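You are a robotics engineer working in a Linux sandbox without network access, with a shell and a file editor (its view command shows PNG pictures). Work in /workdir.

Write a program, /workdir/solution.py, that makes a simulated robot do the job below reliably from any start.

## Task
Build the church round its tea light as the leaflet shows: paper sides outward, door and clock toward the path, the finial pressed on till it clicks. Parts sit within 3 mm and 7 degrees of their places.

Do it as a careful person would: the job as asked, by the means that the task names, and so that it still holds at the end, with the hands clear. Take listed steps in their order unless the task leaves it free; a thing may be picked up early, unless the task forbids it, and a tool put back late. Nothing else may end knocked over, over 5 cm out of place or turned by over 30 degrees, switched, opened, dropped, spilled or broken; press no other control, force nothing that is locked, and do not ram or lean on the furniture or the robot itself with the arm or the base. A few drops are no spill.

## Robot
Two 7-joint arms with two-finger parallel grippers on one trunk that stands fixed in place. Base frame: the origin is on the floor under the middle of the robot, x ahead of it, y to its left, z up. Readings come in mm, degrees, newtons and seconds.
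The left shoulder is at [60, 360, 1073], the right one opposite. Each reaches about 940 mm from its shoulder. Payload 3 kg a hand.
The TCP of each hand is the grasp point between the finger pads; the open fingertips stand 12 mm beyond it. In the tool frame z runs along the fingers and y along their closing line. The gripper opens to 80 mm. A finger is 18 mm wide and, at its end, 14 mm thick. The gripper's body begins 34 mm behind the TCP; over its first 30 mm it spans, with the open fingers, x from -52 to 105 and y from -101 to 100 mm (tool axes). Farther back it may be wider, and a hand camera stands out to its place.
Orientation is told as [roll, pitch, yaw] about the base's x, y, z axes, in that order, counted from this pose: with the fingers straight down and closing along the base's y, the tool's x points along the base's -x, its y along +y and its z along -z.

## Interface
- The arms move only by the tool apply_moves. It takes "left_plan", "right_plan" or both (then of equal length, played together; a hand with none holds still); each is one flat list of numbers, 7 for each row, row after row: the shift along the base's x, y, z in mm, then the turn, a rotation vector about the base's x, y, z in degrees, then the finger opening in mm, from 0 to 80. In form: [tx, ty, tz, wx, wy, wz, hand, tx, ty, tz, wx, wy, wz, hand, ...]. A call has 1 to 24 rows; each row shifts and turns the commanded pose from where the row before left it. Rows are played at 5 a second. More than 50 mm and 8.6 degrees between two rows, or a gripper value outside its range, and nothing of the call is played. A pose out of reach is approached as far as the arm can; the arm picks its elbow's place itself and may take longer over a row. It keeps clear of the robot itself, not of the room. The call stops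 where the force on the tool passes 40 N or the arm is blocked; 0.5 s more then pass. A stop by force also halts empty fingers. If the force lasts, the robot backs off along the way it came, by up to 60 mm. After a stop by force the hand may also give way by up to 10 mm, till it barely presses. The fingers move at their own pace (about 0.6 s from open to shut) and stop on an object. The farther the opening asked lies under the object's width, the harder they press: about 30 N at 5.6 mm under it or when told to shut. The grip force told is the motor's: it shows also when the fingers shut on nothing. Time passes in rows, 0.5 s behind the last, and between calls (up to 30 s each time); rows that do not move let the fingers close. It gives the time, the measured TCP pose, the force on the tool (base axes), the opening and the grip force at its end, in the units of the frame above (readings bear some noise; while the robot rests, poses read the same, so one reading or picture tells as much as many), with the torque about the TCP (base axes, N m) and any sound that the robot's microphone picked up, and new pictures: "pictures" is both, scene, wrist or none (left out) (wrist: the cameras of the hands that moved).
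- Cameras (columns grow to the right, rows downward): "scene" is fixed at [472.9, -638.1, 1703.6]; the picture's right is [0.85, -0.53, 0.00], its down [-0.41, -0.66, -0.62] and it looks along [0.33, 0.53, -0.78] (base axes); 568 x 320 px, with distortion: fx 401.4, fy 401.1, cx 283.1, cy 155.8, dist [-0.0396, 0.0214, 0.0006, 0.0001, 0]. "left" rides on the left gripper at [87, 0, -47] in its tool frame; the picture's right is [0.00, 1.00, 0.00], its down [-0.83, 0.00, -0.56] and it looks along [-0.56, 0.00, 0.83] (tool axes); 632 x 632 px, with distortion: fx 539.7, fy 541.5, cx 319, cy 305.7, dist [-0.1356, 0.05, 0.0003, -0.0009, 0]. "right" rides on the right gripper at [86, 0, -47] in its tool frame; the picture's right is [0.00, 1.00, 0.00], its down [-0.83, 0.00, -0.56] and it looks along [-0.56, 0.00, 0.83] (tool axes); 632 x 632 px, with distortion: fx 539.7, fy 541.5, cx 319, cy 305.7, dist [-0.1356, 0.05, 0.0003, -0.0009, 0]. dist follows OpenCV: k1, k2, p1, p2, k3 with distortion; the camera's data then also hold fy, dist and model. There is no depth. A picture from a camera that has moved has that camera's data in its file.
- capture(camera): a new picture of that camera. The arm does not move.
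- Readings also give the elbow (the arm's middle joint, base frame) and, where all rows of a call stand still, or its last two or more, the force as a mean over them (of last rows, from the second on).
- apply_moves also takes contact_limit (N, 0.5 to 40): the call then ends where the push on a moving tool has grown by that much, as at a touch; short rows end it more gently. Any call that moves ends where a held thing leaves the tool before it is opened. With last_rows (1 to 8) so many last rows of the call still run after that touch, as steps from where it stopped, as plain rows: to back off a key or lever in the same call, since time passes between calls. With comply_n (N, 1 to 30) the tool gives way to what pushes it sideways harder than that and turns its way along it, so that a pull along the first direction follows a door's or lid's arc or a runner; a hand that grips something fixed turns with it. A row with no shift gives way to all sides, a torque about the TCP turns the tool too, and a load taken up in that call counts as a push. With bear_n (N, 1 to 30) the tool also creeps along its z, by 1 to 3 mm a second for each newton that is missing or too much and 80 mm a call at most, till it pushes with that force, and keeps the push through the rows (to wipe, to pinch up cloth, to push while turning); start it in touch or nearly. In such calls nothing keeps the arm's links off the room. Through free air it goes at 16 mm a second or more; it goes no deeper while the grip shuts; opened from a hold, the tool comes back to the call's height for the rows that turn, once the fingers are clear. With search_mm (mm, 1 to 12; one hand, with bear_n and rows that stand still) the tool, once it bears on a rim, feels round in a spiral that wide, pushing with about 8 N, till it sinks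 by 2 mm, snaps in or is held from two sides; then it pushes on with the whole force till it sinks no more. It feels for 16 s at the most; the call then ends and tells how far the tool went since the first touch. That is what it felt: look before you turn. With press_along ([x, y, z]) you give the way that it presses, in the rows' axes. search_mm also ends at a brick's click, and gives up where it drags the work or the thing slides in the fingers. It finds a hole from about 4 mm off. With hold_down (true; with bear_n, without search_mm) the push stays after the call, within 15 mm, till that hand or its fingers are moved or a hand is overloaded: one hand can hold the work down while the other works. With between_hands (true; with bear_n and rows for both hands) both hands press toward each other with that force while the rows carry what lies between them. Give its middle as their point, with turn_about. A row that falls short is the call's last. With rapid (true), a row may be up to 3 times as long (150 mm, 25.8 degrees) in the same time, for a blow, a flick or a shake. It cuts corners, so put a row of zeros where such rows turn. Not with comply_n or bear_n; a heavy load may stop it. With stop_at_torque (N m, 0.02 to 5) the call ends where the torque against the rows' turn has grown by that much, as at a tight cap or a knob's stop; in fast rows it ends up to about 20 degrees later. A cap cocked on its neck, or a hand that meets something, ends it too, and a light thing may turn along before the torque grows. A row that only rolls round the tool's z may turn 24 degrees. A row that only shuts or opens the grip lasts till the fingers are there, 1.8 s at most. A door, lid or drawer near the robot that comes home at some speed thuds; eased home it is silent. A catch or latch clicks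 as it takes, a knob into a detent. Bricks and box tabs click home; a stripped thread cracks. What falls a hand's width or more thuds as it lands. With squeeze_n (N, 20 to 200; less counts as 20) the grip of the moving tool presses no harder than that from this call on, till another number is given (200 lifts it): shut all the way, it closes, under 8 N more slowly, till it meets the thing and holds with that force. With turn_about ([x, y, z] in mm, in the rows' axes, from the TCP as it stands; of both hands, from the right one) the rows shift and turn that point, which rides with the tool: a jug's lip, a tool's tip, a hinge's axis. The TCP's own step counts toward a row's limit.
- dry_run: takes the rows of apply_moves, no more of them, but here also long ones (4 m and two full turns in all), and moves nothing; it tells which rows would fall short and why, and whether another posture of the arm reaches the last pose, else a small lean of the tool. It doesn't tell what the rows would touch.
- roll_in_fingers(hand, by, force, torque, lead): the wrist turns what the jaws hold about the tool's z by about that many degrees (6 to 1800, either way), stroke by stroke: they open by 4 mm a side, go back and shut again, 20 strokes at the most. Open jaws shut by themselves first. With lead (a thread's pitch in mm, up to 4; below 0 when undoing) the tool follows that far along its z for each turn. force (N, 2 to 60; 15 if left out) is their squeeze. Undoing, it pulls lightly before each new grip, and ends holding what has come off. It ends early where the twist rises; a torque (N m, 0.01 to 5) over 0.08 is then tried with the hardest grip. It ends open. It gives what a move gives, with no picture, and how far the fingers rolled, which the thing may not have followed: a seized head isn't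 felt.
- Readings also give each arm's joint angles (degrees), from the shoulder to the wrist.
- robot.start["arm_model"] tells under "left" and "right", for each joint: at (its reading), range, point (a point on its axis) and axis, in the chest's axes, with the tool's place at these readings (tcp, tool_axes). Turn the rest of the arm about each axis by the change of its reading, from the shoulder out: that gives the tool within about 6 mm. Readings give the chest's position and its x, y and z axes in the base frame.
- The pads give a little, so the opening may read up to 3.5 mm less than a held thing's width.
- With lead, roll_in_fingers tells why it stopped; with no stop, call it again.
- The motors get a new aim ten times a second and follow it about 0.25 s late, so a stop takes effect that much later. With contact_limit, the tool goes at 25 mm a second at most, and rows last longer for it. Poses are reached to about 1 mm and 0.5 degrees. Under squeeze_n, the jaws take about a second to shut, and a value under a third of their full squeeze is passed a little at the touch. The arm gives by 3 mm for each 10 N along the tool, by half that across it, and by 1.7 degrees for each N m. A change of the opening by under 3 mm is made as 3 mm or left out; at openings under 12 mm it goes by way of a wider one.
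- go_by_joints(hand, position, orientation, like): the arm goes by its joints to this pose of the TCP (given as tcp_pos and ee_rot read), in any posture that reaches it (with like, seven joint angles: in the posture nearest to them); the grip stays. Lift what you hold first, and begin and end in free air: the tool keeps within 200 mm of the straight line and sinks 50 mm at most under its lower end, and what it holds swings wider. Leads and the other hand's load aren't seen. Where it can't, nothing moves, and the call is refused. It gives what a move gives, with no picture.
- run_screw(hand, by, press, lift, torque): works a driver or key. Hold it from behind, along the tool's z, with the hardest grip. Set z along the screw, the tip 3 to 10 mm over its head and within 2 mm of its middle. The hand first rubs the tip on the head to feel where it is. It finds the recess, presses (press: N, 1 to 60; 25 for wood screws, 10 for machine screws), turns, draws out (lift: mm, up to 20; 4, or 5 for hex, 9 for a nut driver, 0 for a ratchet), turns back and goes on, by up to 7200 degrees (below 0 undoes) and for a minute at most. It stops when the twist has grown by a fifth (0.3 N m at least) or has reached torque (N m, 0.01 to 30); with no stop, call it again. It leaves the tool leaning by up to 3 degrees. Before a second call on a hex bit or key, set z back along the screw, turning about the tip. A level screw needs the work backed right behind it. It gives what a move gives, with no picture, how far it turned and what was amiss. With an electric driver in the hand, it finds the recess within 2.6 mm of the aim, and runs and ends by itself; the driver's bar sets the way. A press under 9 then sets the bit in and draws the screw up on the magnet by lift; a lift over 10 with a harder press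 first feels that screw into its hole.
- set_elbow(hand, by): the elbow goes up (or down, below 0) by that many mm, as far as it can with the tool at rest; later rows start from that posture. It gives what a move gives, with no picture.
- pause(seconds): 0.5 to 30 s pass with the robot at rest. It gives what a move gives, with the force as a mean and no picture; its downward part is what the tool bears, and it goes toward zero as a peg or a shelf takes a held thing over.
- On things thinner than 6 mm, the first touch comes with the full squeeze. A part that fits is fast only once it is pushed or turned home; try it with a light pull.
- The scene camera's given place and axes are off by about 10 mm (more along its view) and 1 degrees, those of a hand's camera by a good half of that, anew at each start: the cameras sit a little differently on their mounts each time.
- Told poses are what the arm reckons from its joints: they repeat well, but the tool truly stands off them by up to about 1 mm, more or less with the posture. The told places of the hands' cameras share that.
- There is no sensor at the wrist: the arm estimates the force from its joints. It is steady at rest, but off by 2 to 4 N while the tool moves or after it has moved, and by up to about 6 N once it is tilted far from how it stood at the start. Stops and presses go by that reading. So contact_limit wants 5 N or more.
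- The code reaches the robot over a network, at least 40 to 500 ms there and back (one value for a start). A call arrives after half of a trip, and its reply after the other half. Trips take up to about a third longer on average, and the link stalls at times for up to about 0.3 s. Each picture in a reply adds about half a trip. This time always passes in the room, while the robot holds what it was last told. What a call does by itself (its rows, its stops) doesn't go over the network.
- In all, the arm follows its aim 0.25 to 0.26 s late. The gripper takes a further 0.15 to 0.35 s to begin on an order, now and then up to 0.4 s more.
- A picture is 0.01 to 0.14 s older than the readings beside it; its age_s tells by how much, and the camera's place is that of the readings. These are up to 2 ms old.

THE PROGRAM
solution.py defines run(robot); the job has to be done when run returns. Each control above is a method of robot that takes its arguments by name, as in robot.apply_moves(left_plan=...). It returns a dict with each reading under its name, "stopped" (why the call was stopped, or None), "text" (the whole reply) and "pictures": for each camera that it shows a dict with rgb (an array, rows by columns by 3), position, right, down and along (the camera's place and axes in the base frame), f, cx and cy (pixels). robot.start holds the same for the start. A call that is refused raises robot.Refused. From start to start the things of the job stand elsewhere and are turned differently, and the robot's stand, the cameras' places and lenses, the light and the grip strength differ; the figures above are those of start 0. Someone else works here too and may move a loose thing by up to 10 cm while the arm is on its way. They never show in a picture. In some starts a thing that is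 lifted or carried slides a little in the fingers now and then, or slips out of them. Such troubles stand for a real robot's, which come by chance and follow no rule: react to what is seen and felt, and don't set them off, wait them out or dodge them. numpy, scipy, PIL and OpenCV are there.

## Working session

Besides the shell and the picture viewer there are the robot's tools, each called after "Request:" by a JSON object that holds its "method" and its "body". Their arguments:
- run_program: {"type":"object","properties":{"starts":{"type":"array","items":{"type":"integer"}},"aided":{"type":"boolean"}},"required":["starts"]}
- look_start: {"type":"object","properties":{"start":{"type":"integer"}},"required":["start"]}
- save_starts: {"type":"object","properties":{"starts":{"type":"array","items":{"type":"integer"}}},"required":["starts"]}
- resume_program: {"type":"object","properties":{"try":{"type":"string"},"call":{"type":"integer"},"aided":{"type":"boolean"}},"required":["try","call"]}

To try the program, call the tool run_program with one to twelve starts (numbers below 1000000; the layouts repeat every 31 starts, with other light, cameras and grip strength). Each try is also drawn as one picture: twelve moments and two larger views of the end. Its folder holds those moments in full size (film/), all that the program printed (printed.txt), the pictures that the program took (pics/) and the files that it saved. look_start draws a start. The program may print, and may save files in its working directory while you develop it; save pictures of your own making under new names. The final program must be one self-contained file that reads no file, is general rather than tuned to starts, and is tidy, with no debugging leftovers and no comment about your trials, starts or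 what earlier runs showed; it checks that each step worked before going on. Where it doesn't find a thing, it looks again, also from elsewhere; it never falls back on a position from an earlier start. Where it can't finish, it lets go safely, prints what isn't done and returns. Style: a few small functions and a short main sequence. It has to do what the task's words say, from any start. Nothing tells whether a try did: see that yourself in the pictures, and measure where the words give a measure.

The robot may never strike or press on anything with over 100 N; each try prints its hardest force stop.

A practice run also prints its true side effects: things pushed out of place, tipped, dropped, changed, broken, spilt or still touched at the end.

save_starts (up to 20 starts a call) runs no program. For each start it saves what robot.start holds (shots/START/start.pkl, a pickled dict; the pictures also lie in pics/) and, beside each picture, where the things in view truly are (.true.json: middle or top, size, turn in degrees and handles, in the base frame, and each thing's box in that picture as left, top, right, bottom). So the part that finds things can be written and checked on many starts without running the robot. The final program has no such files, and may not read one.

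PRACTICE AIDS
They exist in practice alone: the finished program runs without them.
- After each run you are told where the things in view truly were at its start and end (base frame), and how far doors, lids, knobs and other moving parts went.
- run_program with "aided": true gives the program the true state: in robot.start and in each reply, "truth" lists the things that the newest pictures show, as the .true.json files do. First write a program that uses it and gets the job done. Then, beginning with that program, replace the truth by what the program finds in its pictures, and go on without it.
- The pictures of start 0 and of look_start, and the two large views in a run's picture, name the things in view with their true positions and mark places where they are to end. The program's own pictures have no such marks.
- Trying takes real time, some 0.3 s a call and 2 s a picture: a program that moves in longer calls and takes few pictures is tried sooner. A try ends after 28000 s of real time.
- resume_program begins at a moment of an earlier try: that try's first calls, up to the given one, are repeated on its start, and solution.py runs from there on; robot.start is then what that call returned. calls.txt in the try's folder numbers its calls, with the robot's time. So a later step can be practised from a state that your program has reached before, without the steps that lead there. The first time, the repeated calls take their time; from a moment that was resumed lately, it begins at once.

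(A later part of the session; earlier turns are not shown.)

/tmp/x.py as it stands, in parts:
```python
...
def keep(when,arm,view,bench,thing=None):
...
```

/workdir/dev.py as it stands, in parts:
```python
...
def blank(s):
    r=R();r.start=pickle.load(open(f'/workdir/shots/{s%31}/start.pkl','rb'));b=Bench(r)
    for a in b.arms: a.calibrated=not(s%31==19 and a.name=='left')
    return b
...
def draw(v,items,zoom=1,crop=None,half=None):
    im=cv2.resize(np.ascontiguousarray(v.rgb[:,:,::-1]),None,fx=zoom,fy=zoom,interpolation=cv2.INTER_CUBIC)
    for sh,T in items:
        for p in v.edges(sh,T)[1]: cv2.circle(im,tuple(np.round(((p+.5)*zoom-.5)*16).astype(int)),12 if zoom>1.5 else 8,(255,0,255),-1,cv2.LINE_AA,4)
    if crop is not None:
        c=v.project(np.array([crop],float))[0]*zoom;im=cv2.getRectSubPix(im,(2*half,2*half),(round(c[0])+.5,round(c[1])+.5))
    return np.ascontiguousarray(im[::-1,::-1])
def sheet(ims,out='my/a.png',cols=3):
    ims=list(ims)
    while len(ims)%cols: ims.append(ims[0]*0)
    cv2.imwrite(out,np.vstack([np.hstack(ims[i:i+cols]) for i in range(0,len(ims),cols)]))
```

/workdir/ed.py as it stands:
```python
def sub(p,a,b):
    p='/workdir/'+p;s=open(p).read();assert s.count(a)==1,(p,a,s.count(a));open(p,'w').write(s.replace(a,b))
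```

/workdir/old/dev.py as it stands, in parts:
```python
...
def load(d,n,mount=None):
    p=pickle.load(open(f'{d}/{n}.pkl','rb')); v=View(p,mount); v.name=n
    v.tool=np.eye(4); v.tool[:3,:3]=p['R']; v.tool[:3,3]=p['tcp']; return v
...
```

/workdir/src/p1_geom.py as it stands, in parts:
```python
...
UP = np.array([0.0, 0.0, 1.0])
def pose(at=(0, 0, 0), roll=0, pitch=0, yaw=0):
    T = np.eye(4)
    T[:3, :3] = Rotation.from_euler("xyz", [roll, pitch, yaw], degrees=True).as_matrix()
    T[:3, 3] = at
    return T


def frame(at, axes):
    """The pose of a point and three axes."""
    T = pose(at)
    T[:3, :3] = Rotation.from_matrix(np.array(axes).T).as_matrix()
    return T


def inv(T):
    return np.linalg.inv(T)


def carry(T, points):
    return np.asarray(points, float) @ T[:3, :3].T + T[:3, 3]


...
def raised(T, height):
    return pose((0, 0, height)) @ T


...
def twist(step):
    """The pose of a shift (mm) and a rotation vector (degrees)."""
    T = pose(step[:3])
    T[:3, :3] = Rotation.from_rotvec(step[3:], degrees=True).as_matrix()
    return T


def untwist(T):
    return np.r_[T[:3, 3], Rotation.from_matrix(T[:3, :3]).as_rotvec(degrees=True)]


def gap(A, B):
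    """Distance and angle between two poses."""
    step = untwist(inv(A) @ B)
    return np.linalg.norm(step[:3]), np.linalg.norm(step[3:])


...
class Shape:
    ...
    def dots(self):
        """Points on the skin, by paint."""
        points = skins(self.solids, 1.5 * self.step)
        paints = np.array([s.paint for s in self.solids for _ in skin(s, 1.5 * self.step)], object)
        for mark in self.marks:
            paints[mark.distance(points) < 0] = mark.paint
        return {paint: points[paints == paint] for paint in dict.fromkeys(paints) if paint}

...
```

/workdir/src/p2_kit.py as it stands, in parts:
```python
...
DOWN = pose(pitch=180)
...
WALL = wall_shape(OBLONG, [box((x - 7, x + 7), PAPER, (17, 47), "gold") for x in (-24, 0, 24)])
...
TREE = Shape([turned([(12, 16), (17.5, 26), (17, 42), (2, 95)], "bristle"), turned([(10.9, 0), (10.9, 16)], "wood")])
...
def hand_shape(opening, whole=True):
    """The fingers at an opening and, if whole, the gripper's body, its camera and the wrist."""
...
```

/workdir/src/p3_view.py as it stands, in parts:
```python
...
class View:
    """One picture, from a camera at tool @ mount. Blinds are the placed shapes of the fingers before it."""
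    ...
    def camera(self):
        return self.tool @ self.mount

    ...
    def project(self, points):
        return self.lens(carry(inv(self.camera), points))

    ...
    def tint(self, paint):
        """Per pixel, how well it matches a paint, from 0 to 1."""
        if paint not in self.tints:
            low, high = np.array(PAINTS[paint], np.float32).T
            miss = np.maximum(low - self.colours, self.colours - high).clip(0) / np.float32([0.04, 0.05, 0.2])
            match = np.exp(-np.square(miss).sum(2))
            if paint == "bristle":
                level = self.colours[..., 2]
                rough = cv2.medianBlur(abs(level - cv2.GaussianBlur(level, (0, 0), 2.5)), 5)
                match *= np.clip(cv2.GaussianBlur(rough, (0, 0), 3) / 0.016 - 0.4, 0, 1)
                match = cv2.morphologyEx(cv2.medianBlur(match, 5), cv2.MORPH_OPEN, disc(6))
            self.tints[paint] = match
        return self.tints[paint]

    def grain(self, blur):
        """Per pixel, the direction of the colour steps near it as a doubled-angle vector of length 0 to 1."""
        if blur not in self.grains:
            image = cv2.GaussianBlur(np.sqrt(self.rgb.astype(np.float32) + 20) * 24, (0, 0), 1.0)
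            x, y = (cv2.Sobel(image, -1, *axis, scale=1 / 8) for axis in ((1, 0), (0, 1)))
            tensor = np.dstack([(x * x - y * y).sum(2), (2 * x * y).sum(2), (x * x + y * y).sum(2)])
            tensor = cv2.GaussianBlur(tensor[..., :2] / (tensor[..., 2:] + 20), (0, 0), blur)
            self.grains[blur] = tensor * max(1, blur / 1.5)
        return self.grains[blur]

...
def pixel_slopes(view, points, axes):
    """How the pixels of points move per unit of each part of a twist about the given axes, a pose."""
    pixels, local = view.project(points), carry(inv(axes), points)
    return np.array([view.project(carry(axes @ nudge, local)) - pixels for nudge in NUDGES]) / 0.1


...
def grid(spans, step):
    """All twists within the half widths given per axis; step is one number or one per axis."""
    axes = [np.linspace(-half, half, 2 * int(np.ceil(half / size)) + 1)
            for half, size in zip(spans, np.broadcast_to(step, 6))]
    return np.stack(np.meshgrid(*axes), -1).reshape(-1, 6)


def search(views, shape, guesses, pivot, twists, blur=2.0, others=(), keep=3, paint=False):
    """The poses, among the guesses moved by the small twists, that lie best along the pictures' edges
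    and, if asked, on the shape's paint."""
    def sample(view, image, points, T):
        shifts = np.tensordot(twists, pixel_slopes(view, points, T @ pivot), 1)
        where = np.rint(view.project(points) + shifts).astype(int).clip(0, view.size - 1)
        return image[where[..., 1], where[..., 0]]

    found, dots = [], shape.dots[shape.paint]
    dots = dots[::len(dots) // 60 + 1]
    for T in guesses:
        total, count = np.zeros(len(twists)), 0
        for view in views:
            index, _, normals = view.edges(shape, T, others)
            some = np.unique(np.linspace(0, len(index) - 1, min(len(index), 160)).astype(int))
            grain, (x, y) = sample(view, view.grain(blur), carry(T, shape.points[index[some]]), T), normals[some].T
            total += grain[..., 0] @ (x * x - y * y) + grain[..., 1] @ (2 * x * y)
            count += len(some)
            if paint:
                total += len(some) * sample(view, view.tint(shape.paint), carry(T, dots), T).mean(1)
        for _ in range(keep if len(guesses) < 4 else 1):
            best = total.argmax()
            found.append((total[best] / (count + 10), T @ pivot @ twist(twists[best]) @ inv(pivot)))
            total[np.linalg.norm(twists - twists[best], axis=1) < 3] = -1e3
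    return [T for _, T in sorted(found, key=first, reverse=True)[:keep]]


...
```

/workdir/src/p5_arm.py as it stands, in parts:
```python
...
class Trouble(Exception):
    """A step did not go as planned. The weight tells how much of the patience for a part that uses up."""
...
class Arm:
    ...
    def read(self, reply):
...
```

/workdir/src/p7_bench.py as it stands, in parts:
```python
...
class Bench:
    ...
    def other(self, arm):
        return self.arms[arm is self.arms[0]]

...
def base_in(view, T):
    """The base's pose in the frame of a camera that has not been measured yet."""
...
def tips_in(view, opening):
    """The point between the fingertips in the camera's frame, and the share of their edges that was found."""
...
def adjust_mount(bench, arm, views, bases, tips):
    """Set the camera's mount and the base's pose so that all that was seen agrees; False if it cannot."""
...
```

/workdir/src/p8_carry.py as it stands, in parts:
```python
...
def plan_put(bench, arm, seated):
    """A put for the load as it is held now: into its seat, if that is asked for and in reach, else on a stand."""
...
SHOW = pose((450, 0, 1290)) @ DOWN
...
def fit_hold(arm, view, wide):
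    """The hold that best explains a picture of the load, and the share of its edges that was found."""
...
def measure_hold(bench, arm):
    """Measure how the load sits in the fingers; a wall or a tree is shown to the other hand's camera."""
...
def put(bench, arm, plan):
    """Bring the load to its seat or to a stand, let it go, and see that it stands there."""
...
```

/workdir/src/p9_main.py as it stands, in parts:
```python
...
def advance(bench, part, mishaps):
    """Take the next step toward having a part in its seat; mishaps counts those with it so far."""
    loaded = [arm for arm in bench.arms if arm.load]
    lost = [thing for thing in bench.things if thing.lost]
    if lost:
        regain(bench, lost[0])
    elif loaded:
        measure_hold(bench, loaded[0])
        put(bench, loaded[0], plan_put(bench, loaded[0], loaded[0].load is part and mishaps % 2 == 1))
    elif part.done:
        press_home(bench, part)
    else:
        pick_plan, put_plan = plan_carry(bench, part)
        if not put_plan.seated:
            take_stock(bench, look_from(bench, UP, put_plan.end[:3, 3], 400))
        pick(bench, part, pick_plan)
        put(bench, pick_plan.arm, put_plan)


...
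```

View /workdir/my/a.png

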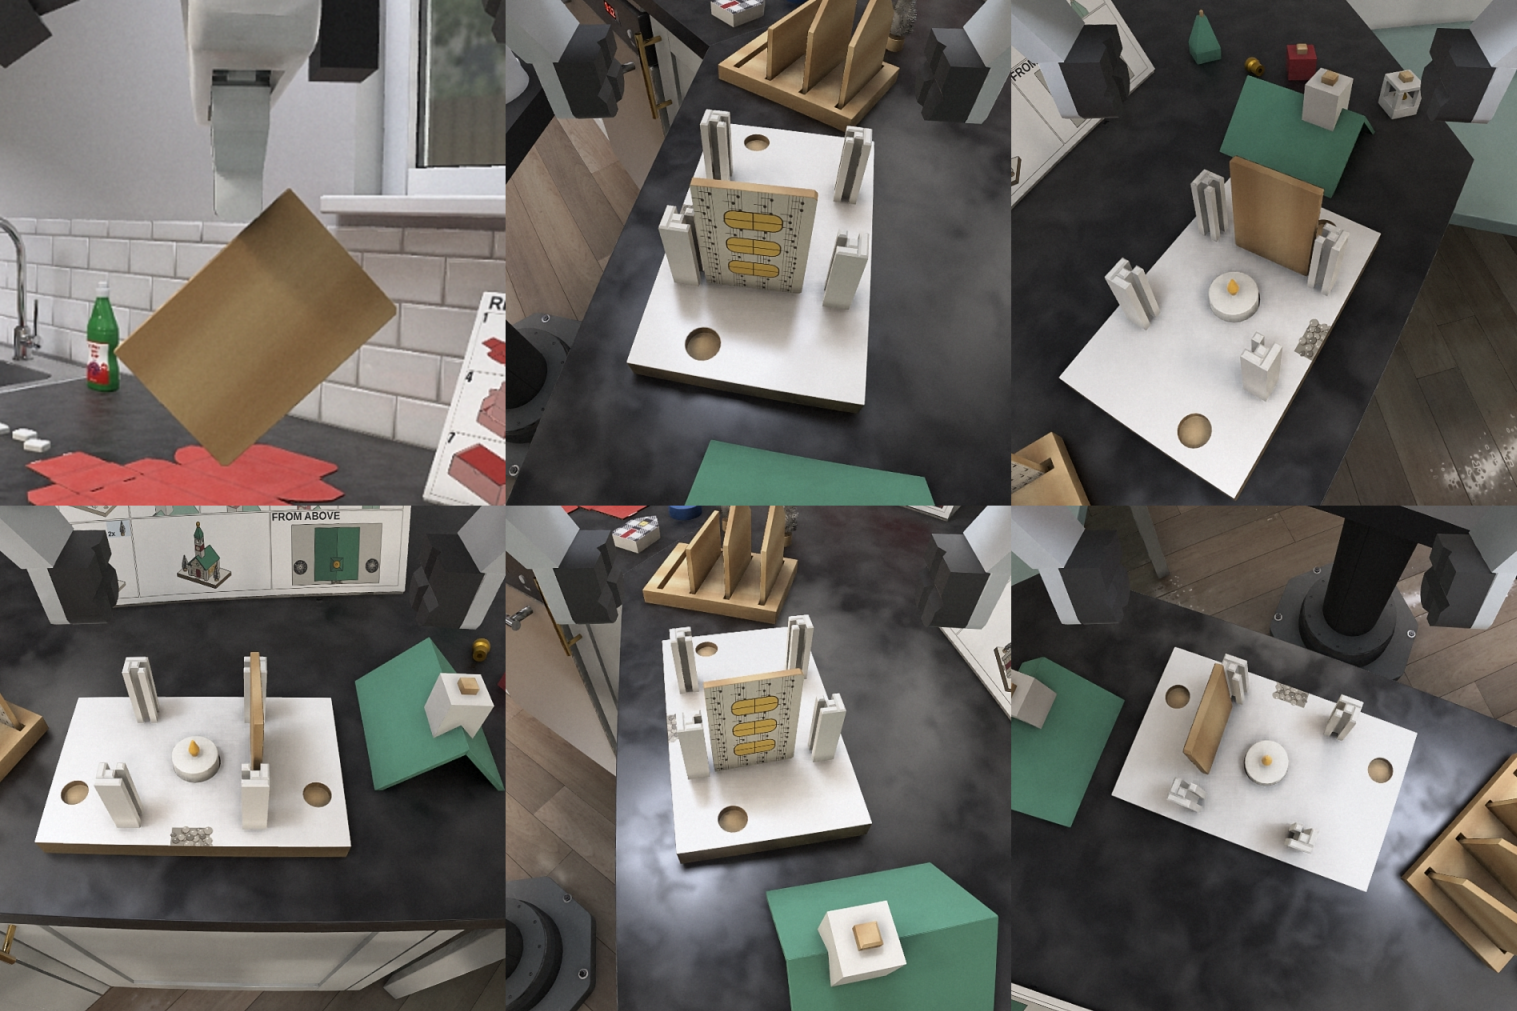

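```bash
cd /workdir && cat > pv.py <<'EOF'
from dev import *
def loadpics(d,s):
    b=blank(s);out={}
    for f in sorted(glob.glob(f'/workdir/runs/{d}/pics/*_*.json')):
        n=f.split('/')[-1][:-5]
        if 'scene' in n or 'true' in n: continue
        p=json.load(open(f));p['rgb']=cv2.imread(f[:-4]+'png')[:,:,::-1].copy();out[n]=p
    return b,out
def cam(p): return frame(p['position'],[p[k] for k in('right','down','along')])
def mk(b,P,n,opening=80):
    arm=b.arms['left' in n];tool=cam(P[n])@inv(NOM[arm.name])
    return View(P[n],tool,arm.mount,[(hand_shape(opening,False),tool)])
NOM={}
def setup(d,s,cal):
    b,P=loadpics(d,s)
    st=b.arms[0].robot.start
    for a in b.arms:
        t0=pose((0,0,0))
        # nominal mount from this start's first picture is not known without readings: take the told figures
        c=cam(P['000_'+a.name]);NOM[a.name]=a.mount.copy();a.calibrated=False
    b.base.T=pose((652,-32,910),yaw=-90);b.table=910
    for a in b.arms[::-1]:
        views=[mk(b,P,n+'_'+a.name,44) for n in cal[a.name]]
        bases=[base_in(v,b.base.T) for v in views]
        adjust_mount(b,a,views,bases,[]);tips=[tips_in(v,44) for v in views]
        print(a.name,adjust_mount(b,a,views,bases,[t for t,s in tips if s>.6]),[round(s,2) for t,s in tips],untwist(inv(NOM[a.name])@a.mount),b.base.T[:3,3]);a.calibrated=True
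    return b,P
EOF
cat > t9.py <<'EOF'
from pv import *
b,P=setup('035_start217',217,dict(left=['028','033','039','042'],right=['053','055','059','063']))
L,Rr=b.arms[1],b.arms[0]
w=b.parts[1];L.load=w;L.opening=4.
v=mk(b,P,'139_left',4);seat=b.base.T@w.seat
h=inv(v.tool)@raised(seat,77)
g=min(w.grips,key=lambda g:sum(gap(g.pose,inv(h))));print('grip',untwist(g.pose@inv(DOWN)),gap(g.pose,inv(h)))
L.hold=inv(g.pose);L.tool=v.tool
for wide in(False,True):
    hh,s=fit_hold(L,v,wide);print('139',s,untwist(hh@g.pose))
L.tool=SHOW;v=mk(b,P,'149_right')
hh,s=fit_hold(L,v,True);print('149',s,untwist(hh@g.pose),untwist(inv(hh)@inv(DOWN)))
ims=[draw(v,[(WALL,SHOW@hh),(hand_shape(4,False),SHOW)],2,SHOW[:3,3]-30*UP,300),draw(v,[(WALL,SHOW@L.hold)],2,SHOW[:3,3]-30*UP,300)]
L.hold=hh
for n in('157','173','190'):
    v=mk(b,P,n+'_left',4);L.tool=v.tool;print(n,untwist(inv(seat)@v.tool@hh))
    h2,s=fit_hold(L,v,False);print('  ',s,untwist(h2@inv(hh)))
    ims.append(cv2.resize(draw(v,[(WALL,v.tool@hh)],1),(600,600)))
sheet(ims)
EOF
python3 t9.py
```

```text
left True [0.9, 0.9, 0.93, 0.88] [-3.83  4.15 -2.87  0.01 -0.48 -0.07] [651.47 -31.58 909.78]
right True [0.74, 0.76, 0.73, 0.78] [  2.03  -4.14 -15.39   0.07   0.29  -0.7 ] [652.95 -30.36 907.23]
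grip [-27.5    0.    61.   -46.59   0.   173.87] (np.float64(3.893771295981664), np.float64(0.38653253592559295))
139 0.44166666666666665 [ 1.04 -0.    0.35  0.    1.1   0.  ]
139 0.9217391304347826 [ -7.01  -0.    12.37  -0.   -14.68   0.  ]
149 0.4189189189189189 [  7.6   -0.     1.89  -0.   -17.71   0.  ] [-34.01   0.    56.65 -72.79   0.   164.63]
157 [-4.26 -1.2  92.65  0.11  4.35 -0.06]
   0.6166666666666667 [-1.3   0.    1.32  0.   -1.52  0.  ]
173 [-4.35 -0.43 91.75 -0.05  4.23 -0.1 ]
   0.5083333333333333 [-1.01  0.    0.45  0.   -1.06  0.  ]
190 [-7.16 -0.71 92.15  0.14  4.35 -0.12]
   0.5666666666666667 [-0.59  0.    0.82  0.   -0.86  0.  ]
```

View /workdir/my/a.png

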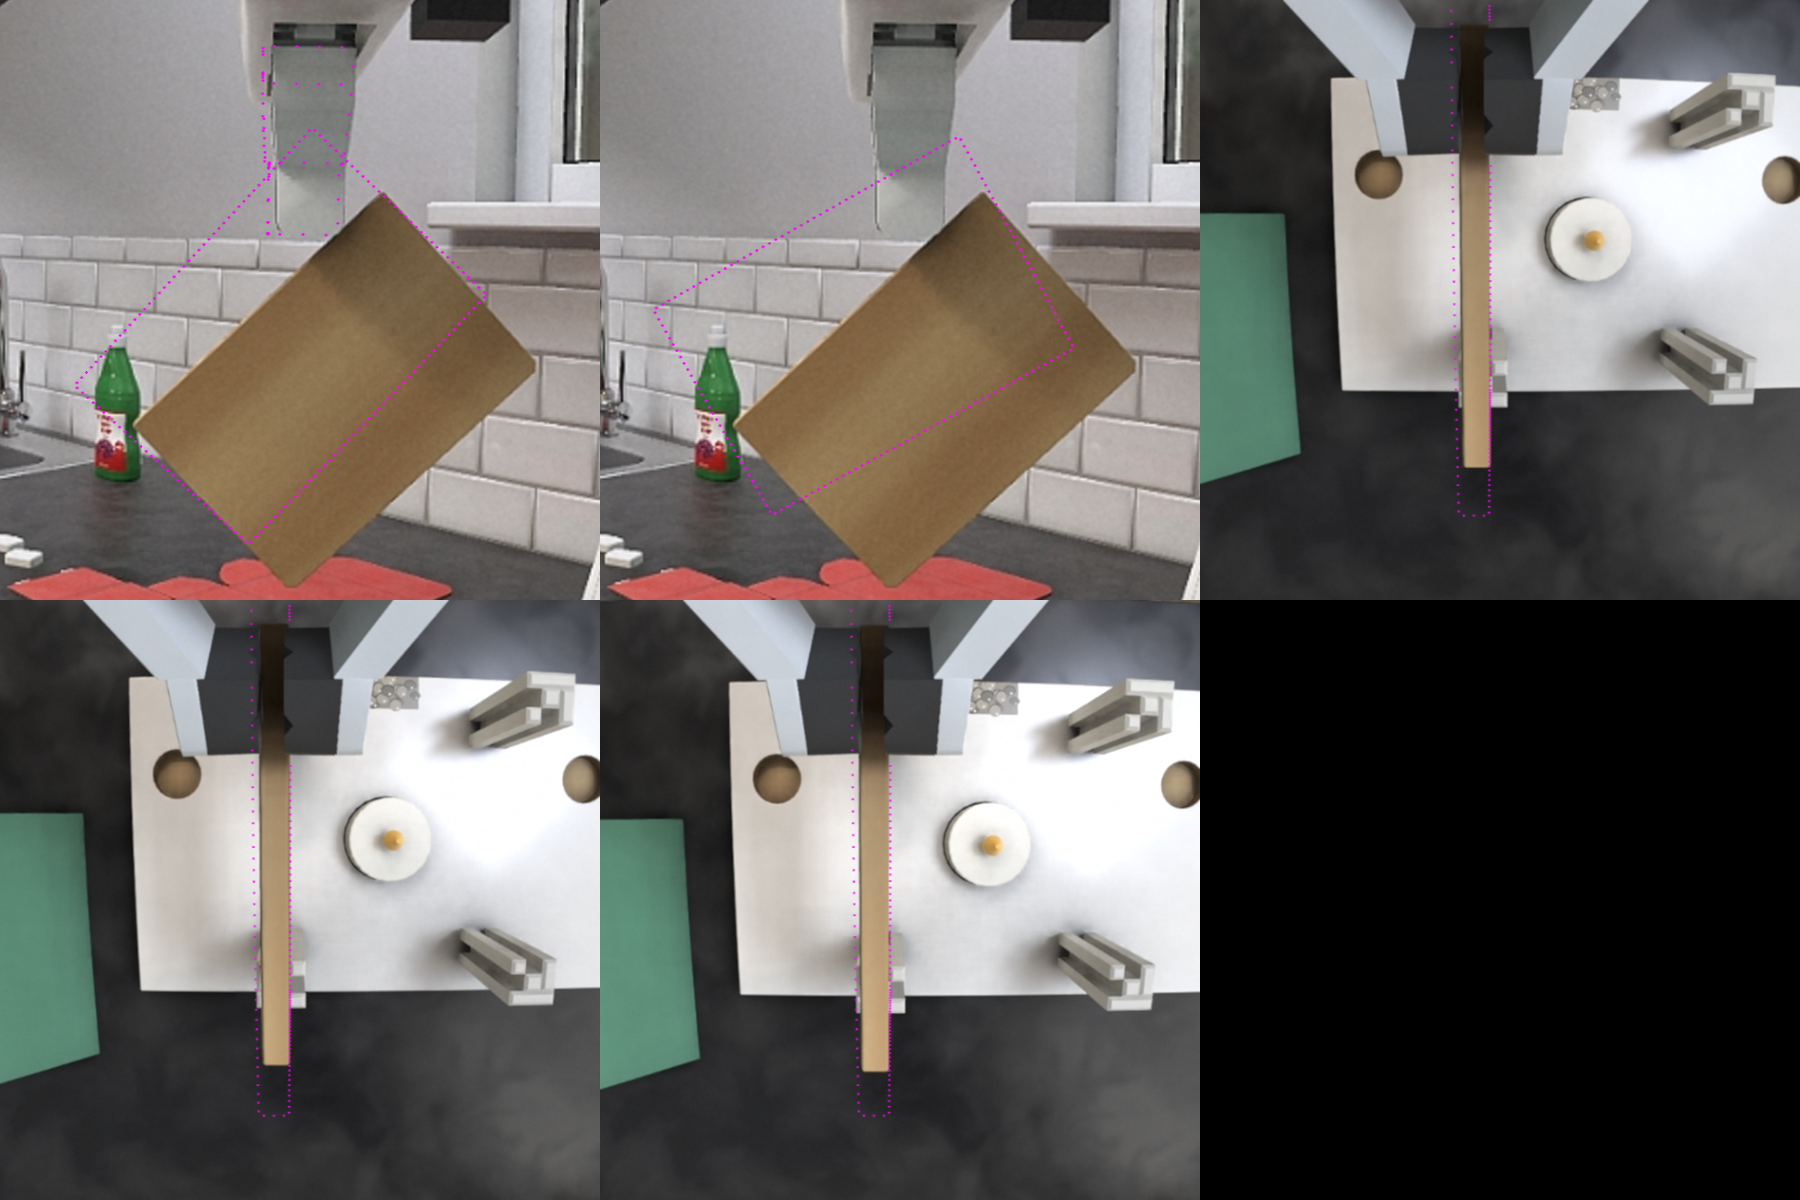

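```bash
cd /workdir && python3 - <<'EOF'
import glob,re,pickle
import numpy as np
for f in sorted(glob.glob('runs/0[123]*/log.txt')):
    if f.split('/')[1][:3] in('032','034','027','028','029'): continue
    cur='';last=''
    for l in open(f):
        w=l.split()
        if w and w[0]=='plan': cur=' '.join(w[1:-5])+' '+w[-2];seen=False
        if w and w[0]=='SLID' and not seen:
            v=[float(x) for x in re.findall(r'-?\d+\.?\d*',l)]
            if max(map(abs,v[:3]))>4 or v[3]>5:
                seen=True;print(f.split('/')[1],cur,re.sub(' +',' ',l.strip()))
EOF
ls runs | cut -c1-3 | uniq -c | tr '\n' ' '; grep -n "keep(" src/*.py
```

```text
025_start101 first tree 35.0 SLID [ 0.6 -4.2 0.5] tilt 2 0
025_start107 blue window gable 0.0 SLID [-0.2 -5.3 0.2] tilt 0 0
025_start107 belfry 15.0 SLID [ 7.1 0.3 -6.6] tilt 90 0
025_start113 first tree 35.0 SLID [-2.8 -3.5 -0.3] tilt 6 0
025_start99 first tree 35.0 SLID [-2.8 -4.5 -0.5] tilt 0 0
030_start8 tea light 0.0 SLID [ 0.4 0. -4.5] tilt 0 0
      1 002       1 004       1 005       1 006       1 007       2 008       1 009      10 025       1 026       1 028       6 029       2 030       8 031       1 032       2 033       4 034      12 035       1 036 src/p8_carry.py:150:    keep("shown", arm, view, bench)
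src/p8_carry.py:166:    keep("pick", arm, views[-1], bench, thing)
src/p8_carry.py:221:        keep("hover", arm, view, bench)
src/p8_carry.py:268:    keep("placed", arm, view, bench, thing)
```

```bash
cd /workdir && python3 - <<'EOF'
import glob,json,re
import numpy as np
for f in sorted(glob.glob('runs/*/pics/*_*.json')):
    if 'true' in f or 'scene' in f: continue
    p=json.load(open(f))
    v=np.array([450,0,1260.])-p['position']
    if abs(np.linalg.norm(v)-290)<40 and v@p['along']/np.linalg.norm(v)>.97 and abs(p['along'][2])<.3: print(f[5:-5],end=' ')
print()
for f in sorted(glob.glob('runs/*/log.txt')):
    L=open(f).read().split('\n')
    for i,l in enumerate(L):
        if l.startswith('TROUBLE') and ('wall' in l or 'gable' in l or 'tree' in l):
            for m in L[i+1:i+3]:
                if ' hold ' in m: print(f.split('/')[1],l[8:60],re.sub(' +',' ',m))
EOF
```

```text
025_start107/pics/297_right 025_start113/pics/604_right 025_start99/pics/580_right 035_start214/pics/618_right 035_start217/pics/149_right 035_start221/pics/652_right 
025_start107 blue window gable 253 it does not go in  37 hold 0.99 [-5.4 -0.1 -0.1] 
025_start113 first tree 546 it does not go in  70 hold 0.58 [-3.5 -3.4 -5. ] 
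025_start99 first tree 523 it does not go in  66 hold 0.6 [-4.8 -3.5 -0. ] 
```

```bash
cd /workdir && python3 - <<'EOF'
import glob,re,collections
import numpy as np
S=collections.defaultdict(list)
for f in sorted(glob.glob('runs/*/log.txt')):
    cur=''
    for l in open(f):
        w=l.split()
        if w and w[0]=='plan': cur=w[-6] if w[-6]!='gable' else 'gable'
        if len(w)>2 and w[1]=='hold': S[cur].append((float(w[2]),f.split('/')[1]))
for k,v in S.items():
    v.sort();print(k,len(v),np.percentile([x for x,_ in v],[10,50,90]).round(2),v[:6])
EOF
```

```text
light 27 [0.62 0.7  0.82] [(0.29, '030_start8'), (0.61, '025_start110'), (0.61, '034_start13'), (0.62, '031_start205'), (0.65, '025_start110'), (0.66, '031_start200')]
wall 50 [0.87 0.92 0.97] [(0.83, '031_start206'), (0.83, '034_start13'), (0.85, '025_start116'), (0.85, '030_start8'), (0.86, '025_start101'), (0.87, '025_start114')]
gable 59 [0.89 0.95 0.99] [(0.73, '034_start10'), (0.79, '025_start101'), (0.79, '031_start206'), (0.84, '030_start8'), (0.87, '036_start217'), (0.88, '031_start200')]
roof 23 [0.74 0.85 0.89] [(0.64, '025_start113'), (0.69, '025_start116'), (0.74, '031_start203'), (0.76, '031_start200'), (0.76, '034_start11'), (0.77, '031_start201')]
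block 23 [0.74 0.85 0.97] [(0.52, '025_start113'), (0.74, '031_start200'), (0.74, '034_start12'), (0.75, '031_start206'), (0.76, '031_start207'), (0.77, '025_start116')]
belfry 26 [0.45 0.76 0.9 ] [(0.43, '025_start107'), (0.44, '025_start107'), (0.44, '025_start107'), (0.46, '025_start107'), (0.51, '025_start107'), (0.55, '025_start107')]
spire 26 [0.86 0.9  0.93] [(0.82, '025_start110'), (0.84, '025_start119'), (0.85, '031_start200'), (0.87, '025_start107'), (0.88, '025_start107'), (0.88, '025_start107')]
finial 28 [0.5  0.68 0.78] [(0.32, '036_start217'), (0.48, '034_start12'), (0.48, '034_start12'), (0.51, '025_start101'), (0.61, '031_start206'), (0.61, '031_start206')]
tree 2 [0.58 0.59 0.6 ] [(0.58, '025_start113'), (0.6, '025_start99')]
```

```bash
cd /workdir && cat ed.py && python3 - <<'EOF'
from ed import sub
sub('src/p3_view.py','''    def sample(view, image, points, T):
        shifts = np.tensordot(twists, pixel_slopes(view, points, T @ pivot), 1)
        where = np.rint(view.project(points) + shifts).astype(int).clip(0, view.size - 1)
        return image[where[..., 1], where[..., 0]]
''','''    def sample(view, image, points, weights, T):
        pixels, slopes = view.project(carry(T, points)), pixel_slopes(view, carry(T, points), T @ pivot)
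        places = (np.float32(pixels + np.tensordot(batch, slopes, 1)) for batch in batches)
        values = (cv2.remap(image, where, None, cv2.INTER_NEAREST, borderMode=cv2.BORDER_REPLICATE) for where in places)
        return np.concatenate([np.tensordot(value, weights, weights.ndim) for value in values])
''')
sub('src/p3_view.py','''    dots = dots[::len(dots) // 60 + 1]
''','''    dots, batches = dots[::len(dots) // 60 + 1], np.array_split(twists, len(twists) // 1000 + 1)
''')
sub('src/p3_view.py','''            grain, (x, y) = sample(view, view.grain(blur), carry(T, shape.points[index[some]]), T), normals[some].T
            total += grain[..., 0] @ (x * x - y * y) + grain[..., 1] @ (2 * x * y)
            count += len(some)
            if paint:
                total += len(some) * sample(view, view.tint(shape.paint), carry(T, dots), T).mean(1)
''','''            (x, y), count = normals[some].T, count + len(some)
            if len(some):
                total += sample(view, view.grain(blur), shape.points[index[some]], np.c_[x * x - y * y, 2 * x * y], T)
            if paint:
                total += sample(view, view.tint(shape.paint), dots, np.full(len(dots), len(some) / len(dots)), T)
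''')
EOF
sed -n 108,155p src/p8_carry.py; timeout 500 python3 mem.py runs/036_start217
```

```text
def sub(p,a,b):
    p='/workdir/'+p;s=open(p).read();assert s.count(a)==1,(p,a,s.count(a));open(p,'w').write(s.replace(a,b))
    """How a part that is seen at T sits in the fingers, which let it differ from hold only in the pads' plane."""
    return twist(untwist(inv(tool) @ T @ inv(hold)) * [1, 0, 1, 0, 1, 0]) @ hold


def fit_hold(arm, view, wide):
    """The hold that best explains a picture of the load, and the share of its edges that was found."""
    shape, pivot, starts = arm.load.shape, inv(arm.hold), [arm.tool @ arm.hold]
    fingers = [(hand_shape(round(arm.opening), False), arm.tool)]
    if wide:
        guesses = [arm.tool @ twist(step) @ arm.hold for step in grid((8, 0, 8, 0, 40, 0), (8, 1, 8, 1, 10, 1))]
        starts += search([view], shape, guesses, pivot, grid((4, 0, 4, 0, 5, 0), (1, 1, 1, 1, 2.5, 1)), 2, fingers, 5)
    T, share = best_fit([view], shape, starts, pivot, (3, 0.5, 3, 0.2, 3, 0.2), fingers)
    note("hold", arm.load.name, [view], shape, T, fingers, share=share, step=untwist(inv(arm.tool) @ T @ pivot)[[0, 2, 4]])
    return squared(arm.tool, T, arm.hold), share


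def watch_hold(arm, view):
    """Follow a slide of the load by the hand's own camera, which sees walls only edge-on and trees not well."""
    if arm.load.shape is TREE:
        return
    hold, share = fit_hold(arm, view, False)
    if share < 0.62:
        hold, share = max((hold, share + 0.1), fit_hold(arm, view, True), key=lambda pair: pair[1])
    off, edge_on = max(gap(inv(hold), inv(arm.hold))), arm.opening < 10
    if share < 0.45 or off > (5 if edge_on else 7):
        raise Trouble("it has slid in the fingers")
    if share > 0.6 and off > 1 and not edge_on:
        arm.hold = hold


def measure_hold(bench, arm):
    """Measure how the load sits in the fingers; a wall or a tree is shown to the other hand's camera."""
    watcher = bench.other(arm)
    if watcher.calibrated and (arm.opening < 10 or arm.load.shape is TREE):
        travel(bench, arm, posture_of(arm, SHOW))
        sight = sights(carry(arm.tool @ arm.hold, arm.load.shape.middle), 290, [-50], [-90 * watcher.side])[0]
        watcher.parked = False
        swing_over(watcher, bench.airspace(), posture_of(watcher, sight))
        view = watcher.look()
    else:
        view = arm.look()
    hold, share = fit_hold(arm, view, True)
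    keep("shown", arm, view, bench)
    if share > 0.4 and max(gap(inv(hold), inv(arm.hold))) > 1.5:
        arm.hold = hold


# ---------------------------------------------------------------- picking and putting
import 98 97
Room 3 rss 106 peak 108
Room 6 rss 144 peak 144
Room 16 rss 190 peak 210
Room 16 rss 190 peak 233
Room 34 rss 206 peak 242
Room 51 rss 271 peak 294
Room 51 rss 312 peak 335
Room 54 rss 278 peak 346
Room 54 rss 300 peak 362
end 561 255 369 69.404156011
```

```bash
cd /workdir && python3 - <<'EOF'
from ed import sub
sub('src/p3_view.py','''            self.tints[paint] = match
''','''            self.tints = dict([*self.tints.items()][-2:] + [(paint, match)])
''')
sub('src/p3_view.py','''            self.grains[blur] = tensor * max(1, blur / 1.5)
''','''            self.grains = {blur: tensor * max(1, blur / 1.5)}
''')
EOF
timeout 500 python3 mem.py runs/036_start217
```

```text
import 97 97
Room 3 rss 105 peak 108
Room 6 rss 144 peak 143
Room 16 rss 207 peak 206
Room 16 rss 207 peak 232
Room 51 rss 242 peak 257
Room 54 rss 222 peak 270
Room 54 rss 244 peak 292
Room 502 rss 259 peak 305
end 561 195 305 65.238532272
```

```bash
cd /workdir && python3 - <<'EOF'
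from ed import sub
p='src/p8_carry.py'
sub(p,'''def fit_hold(arm, view, wide):
    """The hold that best explains a picture of the load, and the share of its edges that was found."""
''','''def fit_hold(arm, view, span):
    """The hold within span of the known one that best explains a picture, and the share of edges that was found."""
''')
sub(p,'''    if wide:
        guesses = [arm.tool @ twist(step) @ arm.hold for step in grid((8, 0, 8, 0, 40, 0), (8, 1, 8, 1, 10, 1))]
''','''    if span:
        guesses = [arm.tool @ twist(step) @ arm.hold for step in grid((span, 0, span, 0, 40, 0), (8, 1, 8, 1, 10, 1))]
''')
sub(p,'''    if arm.load.shape is TREE:
        return
    hold, share = fit_hold(arm, view, False)
    if share < 0.62:
        hold, share = max((hold, share + 0.1), fit_hold(arm, view, True), key=lambda pair: pair[1])
    off, edge_on = max(gap(inv(hold), inv(arm.hold))), arm.opening < 10
    if share < 0.45 or off > (5 if edge_on else 7):
        raise Trouble("it has slid in the fingers")
    if share > 0.6 and off > 1 and not edge_on:
        arm.hold = hold
''','''    thing, edge_on = arm.load, arm.opening < 10
    if thing.shape is TREE:
        return
    hold, share = fit_hold(arm, view, 0)
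    if share < 0.62 and not edge_on:
        hold, share = max((hold, share + 0.1), fit_hold(arm, view, 8), key=lambda pair: pair[1])
    off = max(gap(inv(hold), inv(arm.hold)))
    if share < (0.72 * 0.85 ** thing.misses if edge_on else 0.45) or off > (5 if edge_on else 7):
        thing.misses += edge_on
        raise Trouble("it has slid in the fingers")
    if share > 0.6 and off > 1 and not edge_on:
        arm.hold = hold
''')
sub(p,'''    """Measure how the load sits in the fingers; a wall or a tree is shown to the other hand's camera."""
    watcher = bench.other(arm)
''','''    """Measure how the load sits in the fingers; a wall or a tree is shown to the other hand's camera.
    Gives whether the hold is still a sure one."""
    watcher = bench.other(arm)
''')
sub(p,'''    hold, share = fit_hold(arm, view, True)
    keep("shown", arm, view, bench)
    if share > 0.4 and max(gap(inv(hold), inv(arm.hold))) > 1.5:
        arm.hold = hold
''','''    hold, share = fit_hold(arm, view, 24 if arm.load.flat else 16 if arm.load.shape is TREE else 8)
    keep("shown", arm, view, bench)
    seen, slide = share > (0.65 if arm.load.flat else 0.4), gap(inv(hold), inv(arm.hold))
    if seen and max(slide) > 1.5:
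        arm.hold = hold
    return seen and slide[0] < 10
''')
sub('src/p9_main.py','''        measure_hold(bench, loaded[0])
        put(bench, loaded[0], plan_put(bench, loaded[0], loaded[0].load is part and mishaps % 2 == 1))
''','''        sure = measure_hold(bench, loaded[0])
        put(bench, loaded[0], plan_put(bench, loaded[0], sure and loaded[0].load is part and mishaps % 2 == 1))
''')
EOF
cat > t9.py <<'EOF'
from pv import *
b,P=setup('035_start217',217,dict(left=['028','033','039','042'],right=['053','055','059','063']))
L,Rr=b.arms[1],b.arms[0]
w=b.parts[1];L.load=w;L.opening=4.
v=mk(b,P,'139_left',4);seat=b.base.T@w.seat
h=inv(v.tool)@raised(seat,77)
g=min(w.grips,key=lambda g:sum(gap(g.pose,inv(h))))
L.hold=inv(g.pose);L.tool=v.tool
for wide in(0,8,24):
    t=time.time();hh,s=fit_hold(L,v,wide);print('139',s,untwist(hh@g.pose),time.time()-t)
ims=[cv2.resize(draw(v,[(WALL,v.tool@hh)],1),(600,600))]
L.tool=SHOW;v=mk(b,P,'149_right')
t=time.time();hh,s=fit_hold(L,v,24);print('149',s,untwist(hh@g.pose),gap(inv(hh),g.pose),time.time()-t)
ims+=[draw(v,[(WALL,SHOW@hh),(hand_shape(4,False),SHOW)],2,SHOW[:3,3]-30*UP,300)]
L.hold=hh
for n in('139','157','190'):
    v=mk(b,P,n+'_left',4);L.tool=v.tool;print(n,untwist(inv(seat)@v.tool@hh))
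    h2,s=fit_hold(L,v,0);print('  ',s,untwist(h2@inv(hh)))
ims.append(cv2.resize(draw(v,[(WALL,v.tool@hh)],1),(600,600)))
sheet(ims)
EOF
python3 t9.py
```

```text
left True [0.9, 0.9, 0.93, 0.88] [-3.83  4.15 -2.87  0.01 -0.48 -0.07] [651.47 -31.58 909.78]
right True [0.74, 0.76, 0.73, 0.78] [  2.03  -4.14 -15.39   0.07   0.29  -0.7 ] [652.95 -30.36 907.23]
139 0.44166666666666665 [ 1.04 -0.    0.35  0.    1.1   0.  ] 0.01329803466796875
139 0.9217391304347826 [ -7.01  -0.    12.37  -0.   -14.68   0.  ] 0.27181148529052734
139 0.9345794392523364 [ -0.99  -0.    13.66  -0.   -24.31   0.  ] 0.9383552074432373
149 0.6646706586826348 [-10.8   -0.    17.9    0.   -13.52   0.  ] (np.float64(20.90910170943487), np.float64(13.524152081718833)) 1.155775785446167
139 [-16.48  -1.03  54.94  -0.03  13.3   -0.32]
   0.9090909090909091 [ 0.79  0.   -0.35  0.    0.89  0.  ]
157 [-2.12 -1.16 70.21  0.11  0.16 -0.07]
   0.9454545454545454 [-1.06  0.    0.88  0.    0.2   0.  ]
190 [-5.02 -0.66 69.71  0.14  0.16 -0.13]
   0.963302752293578 [-1.24  0.    0.96  0.    0.27  0.  ]
```

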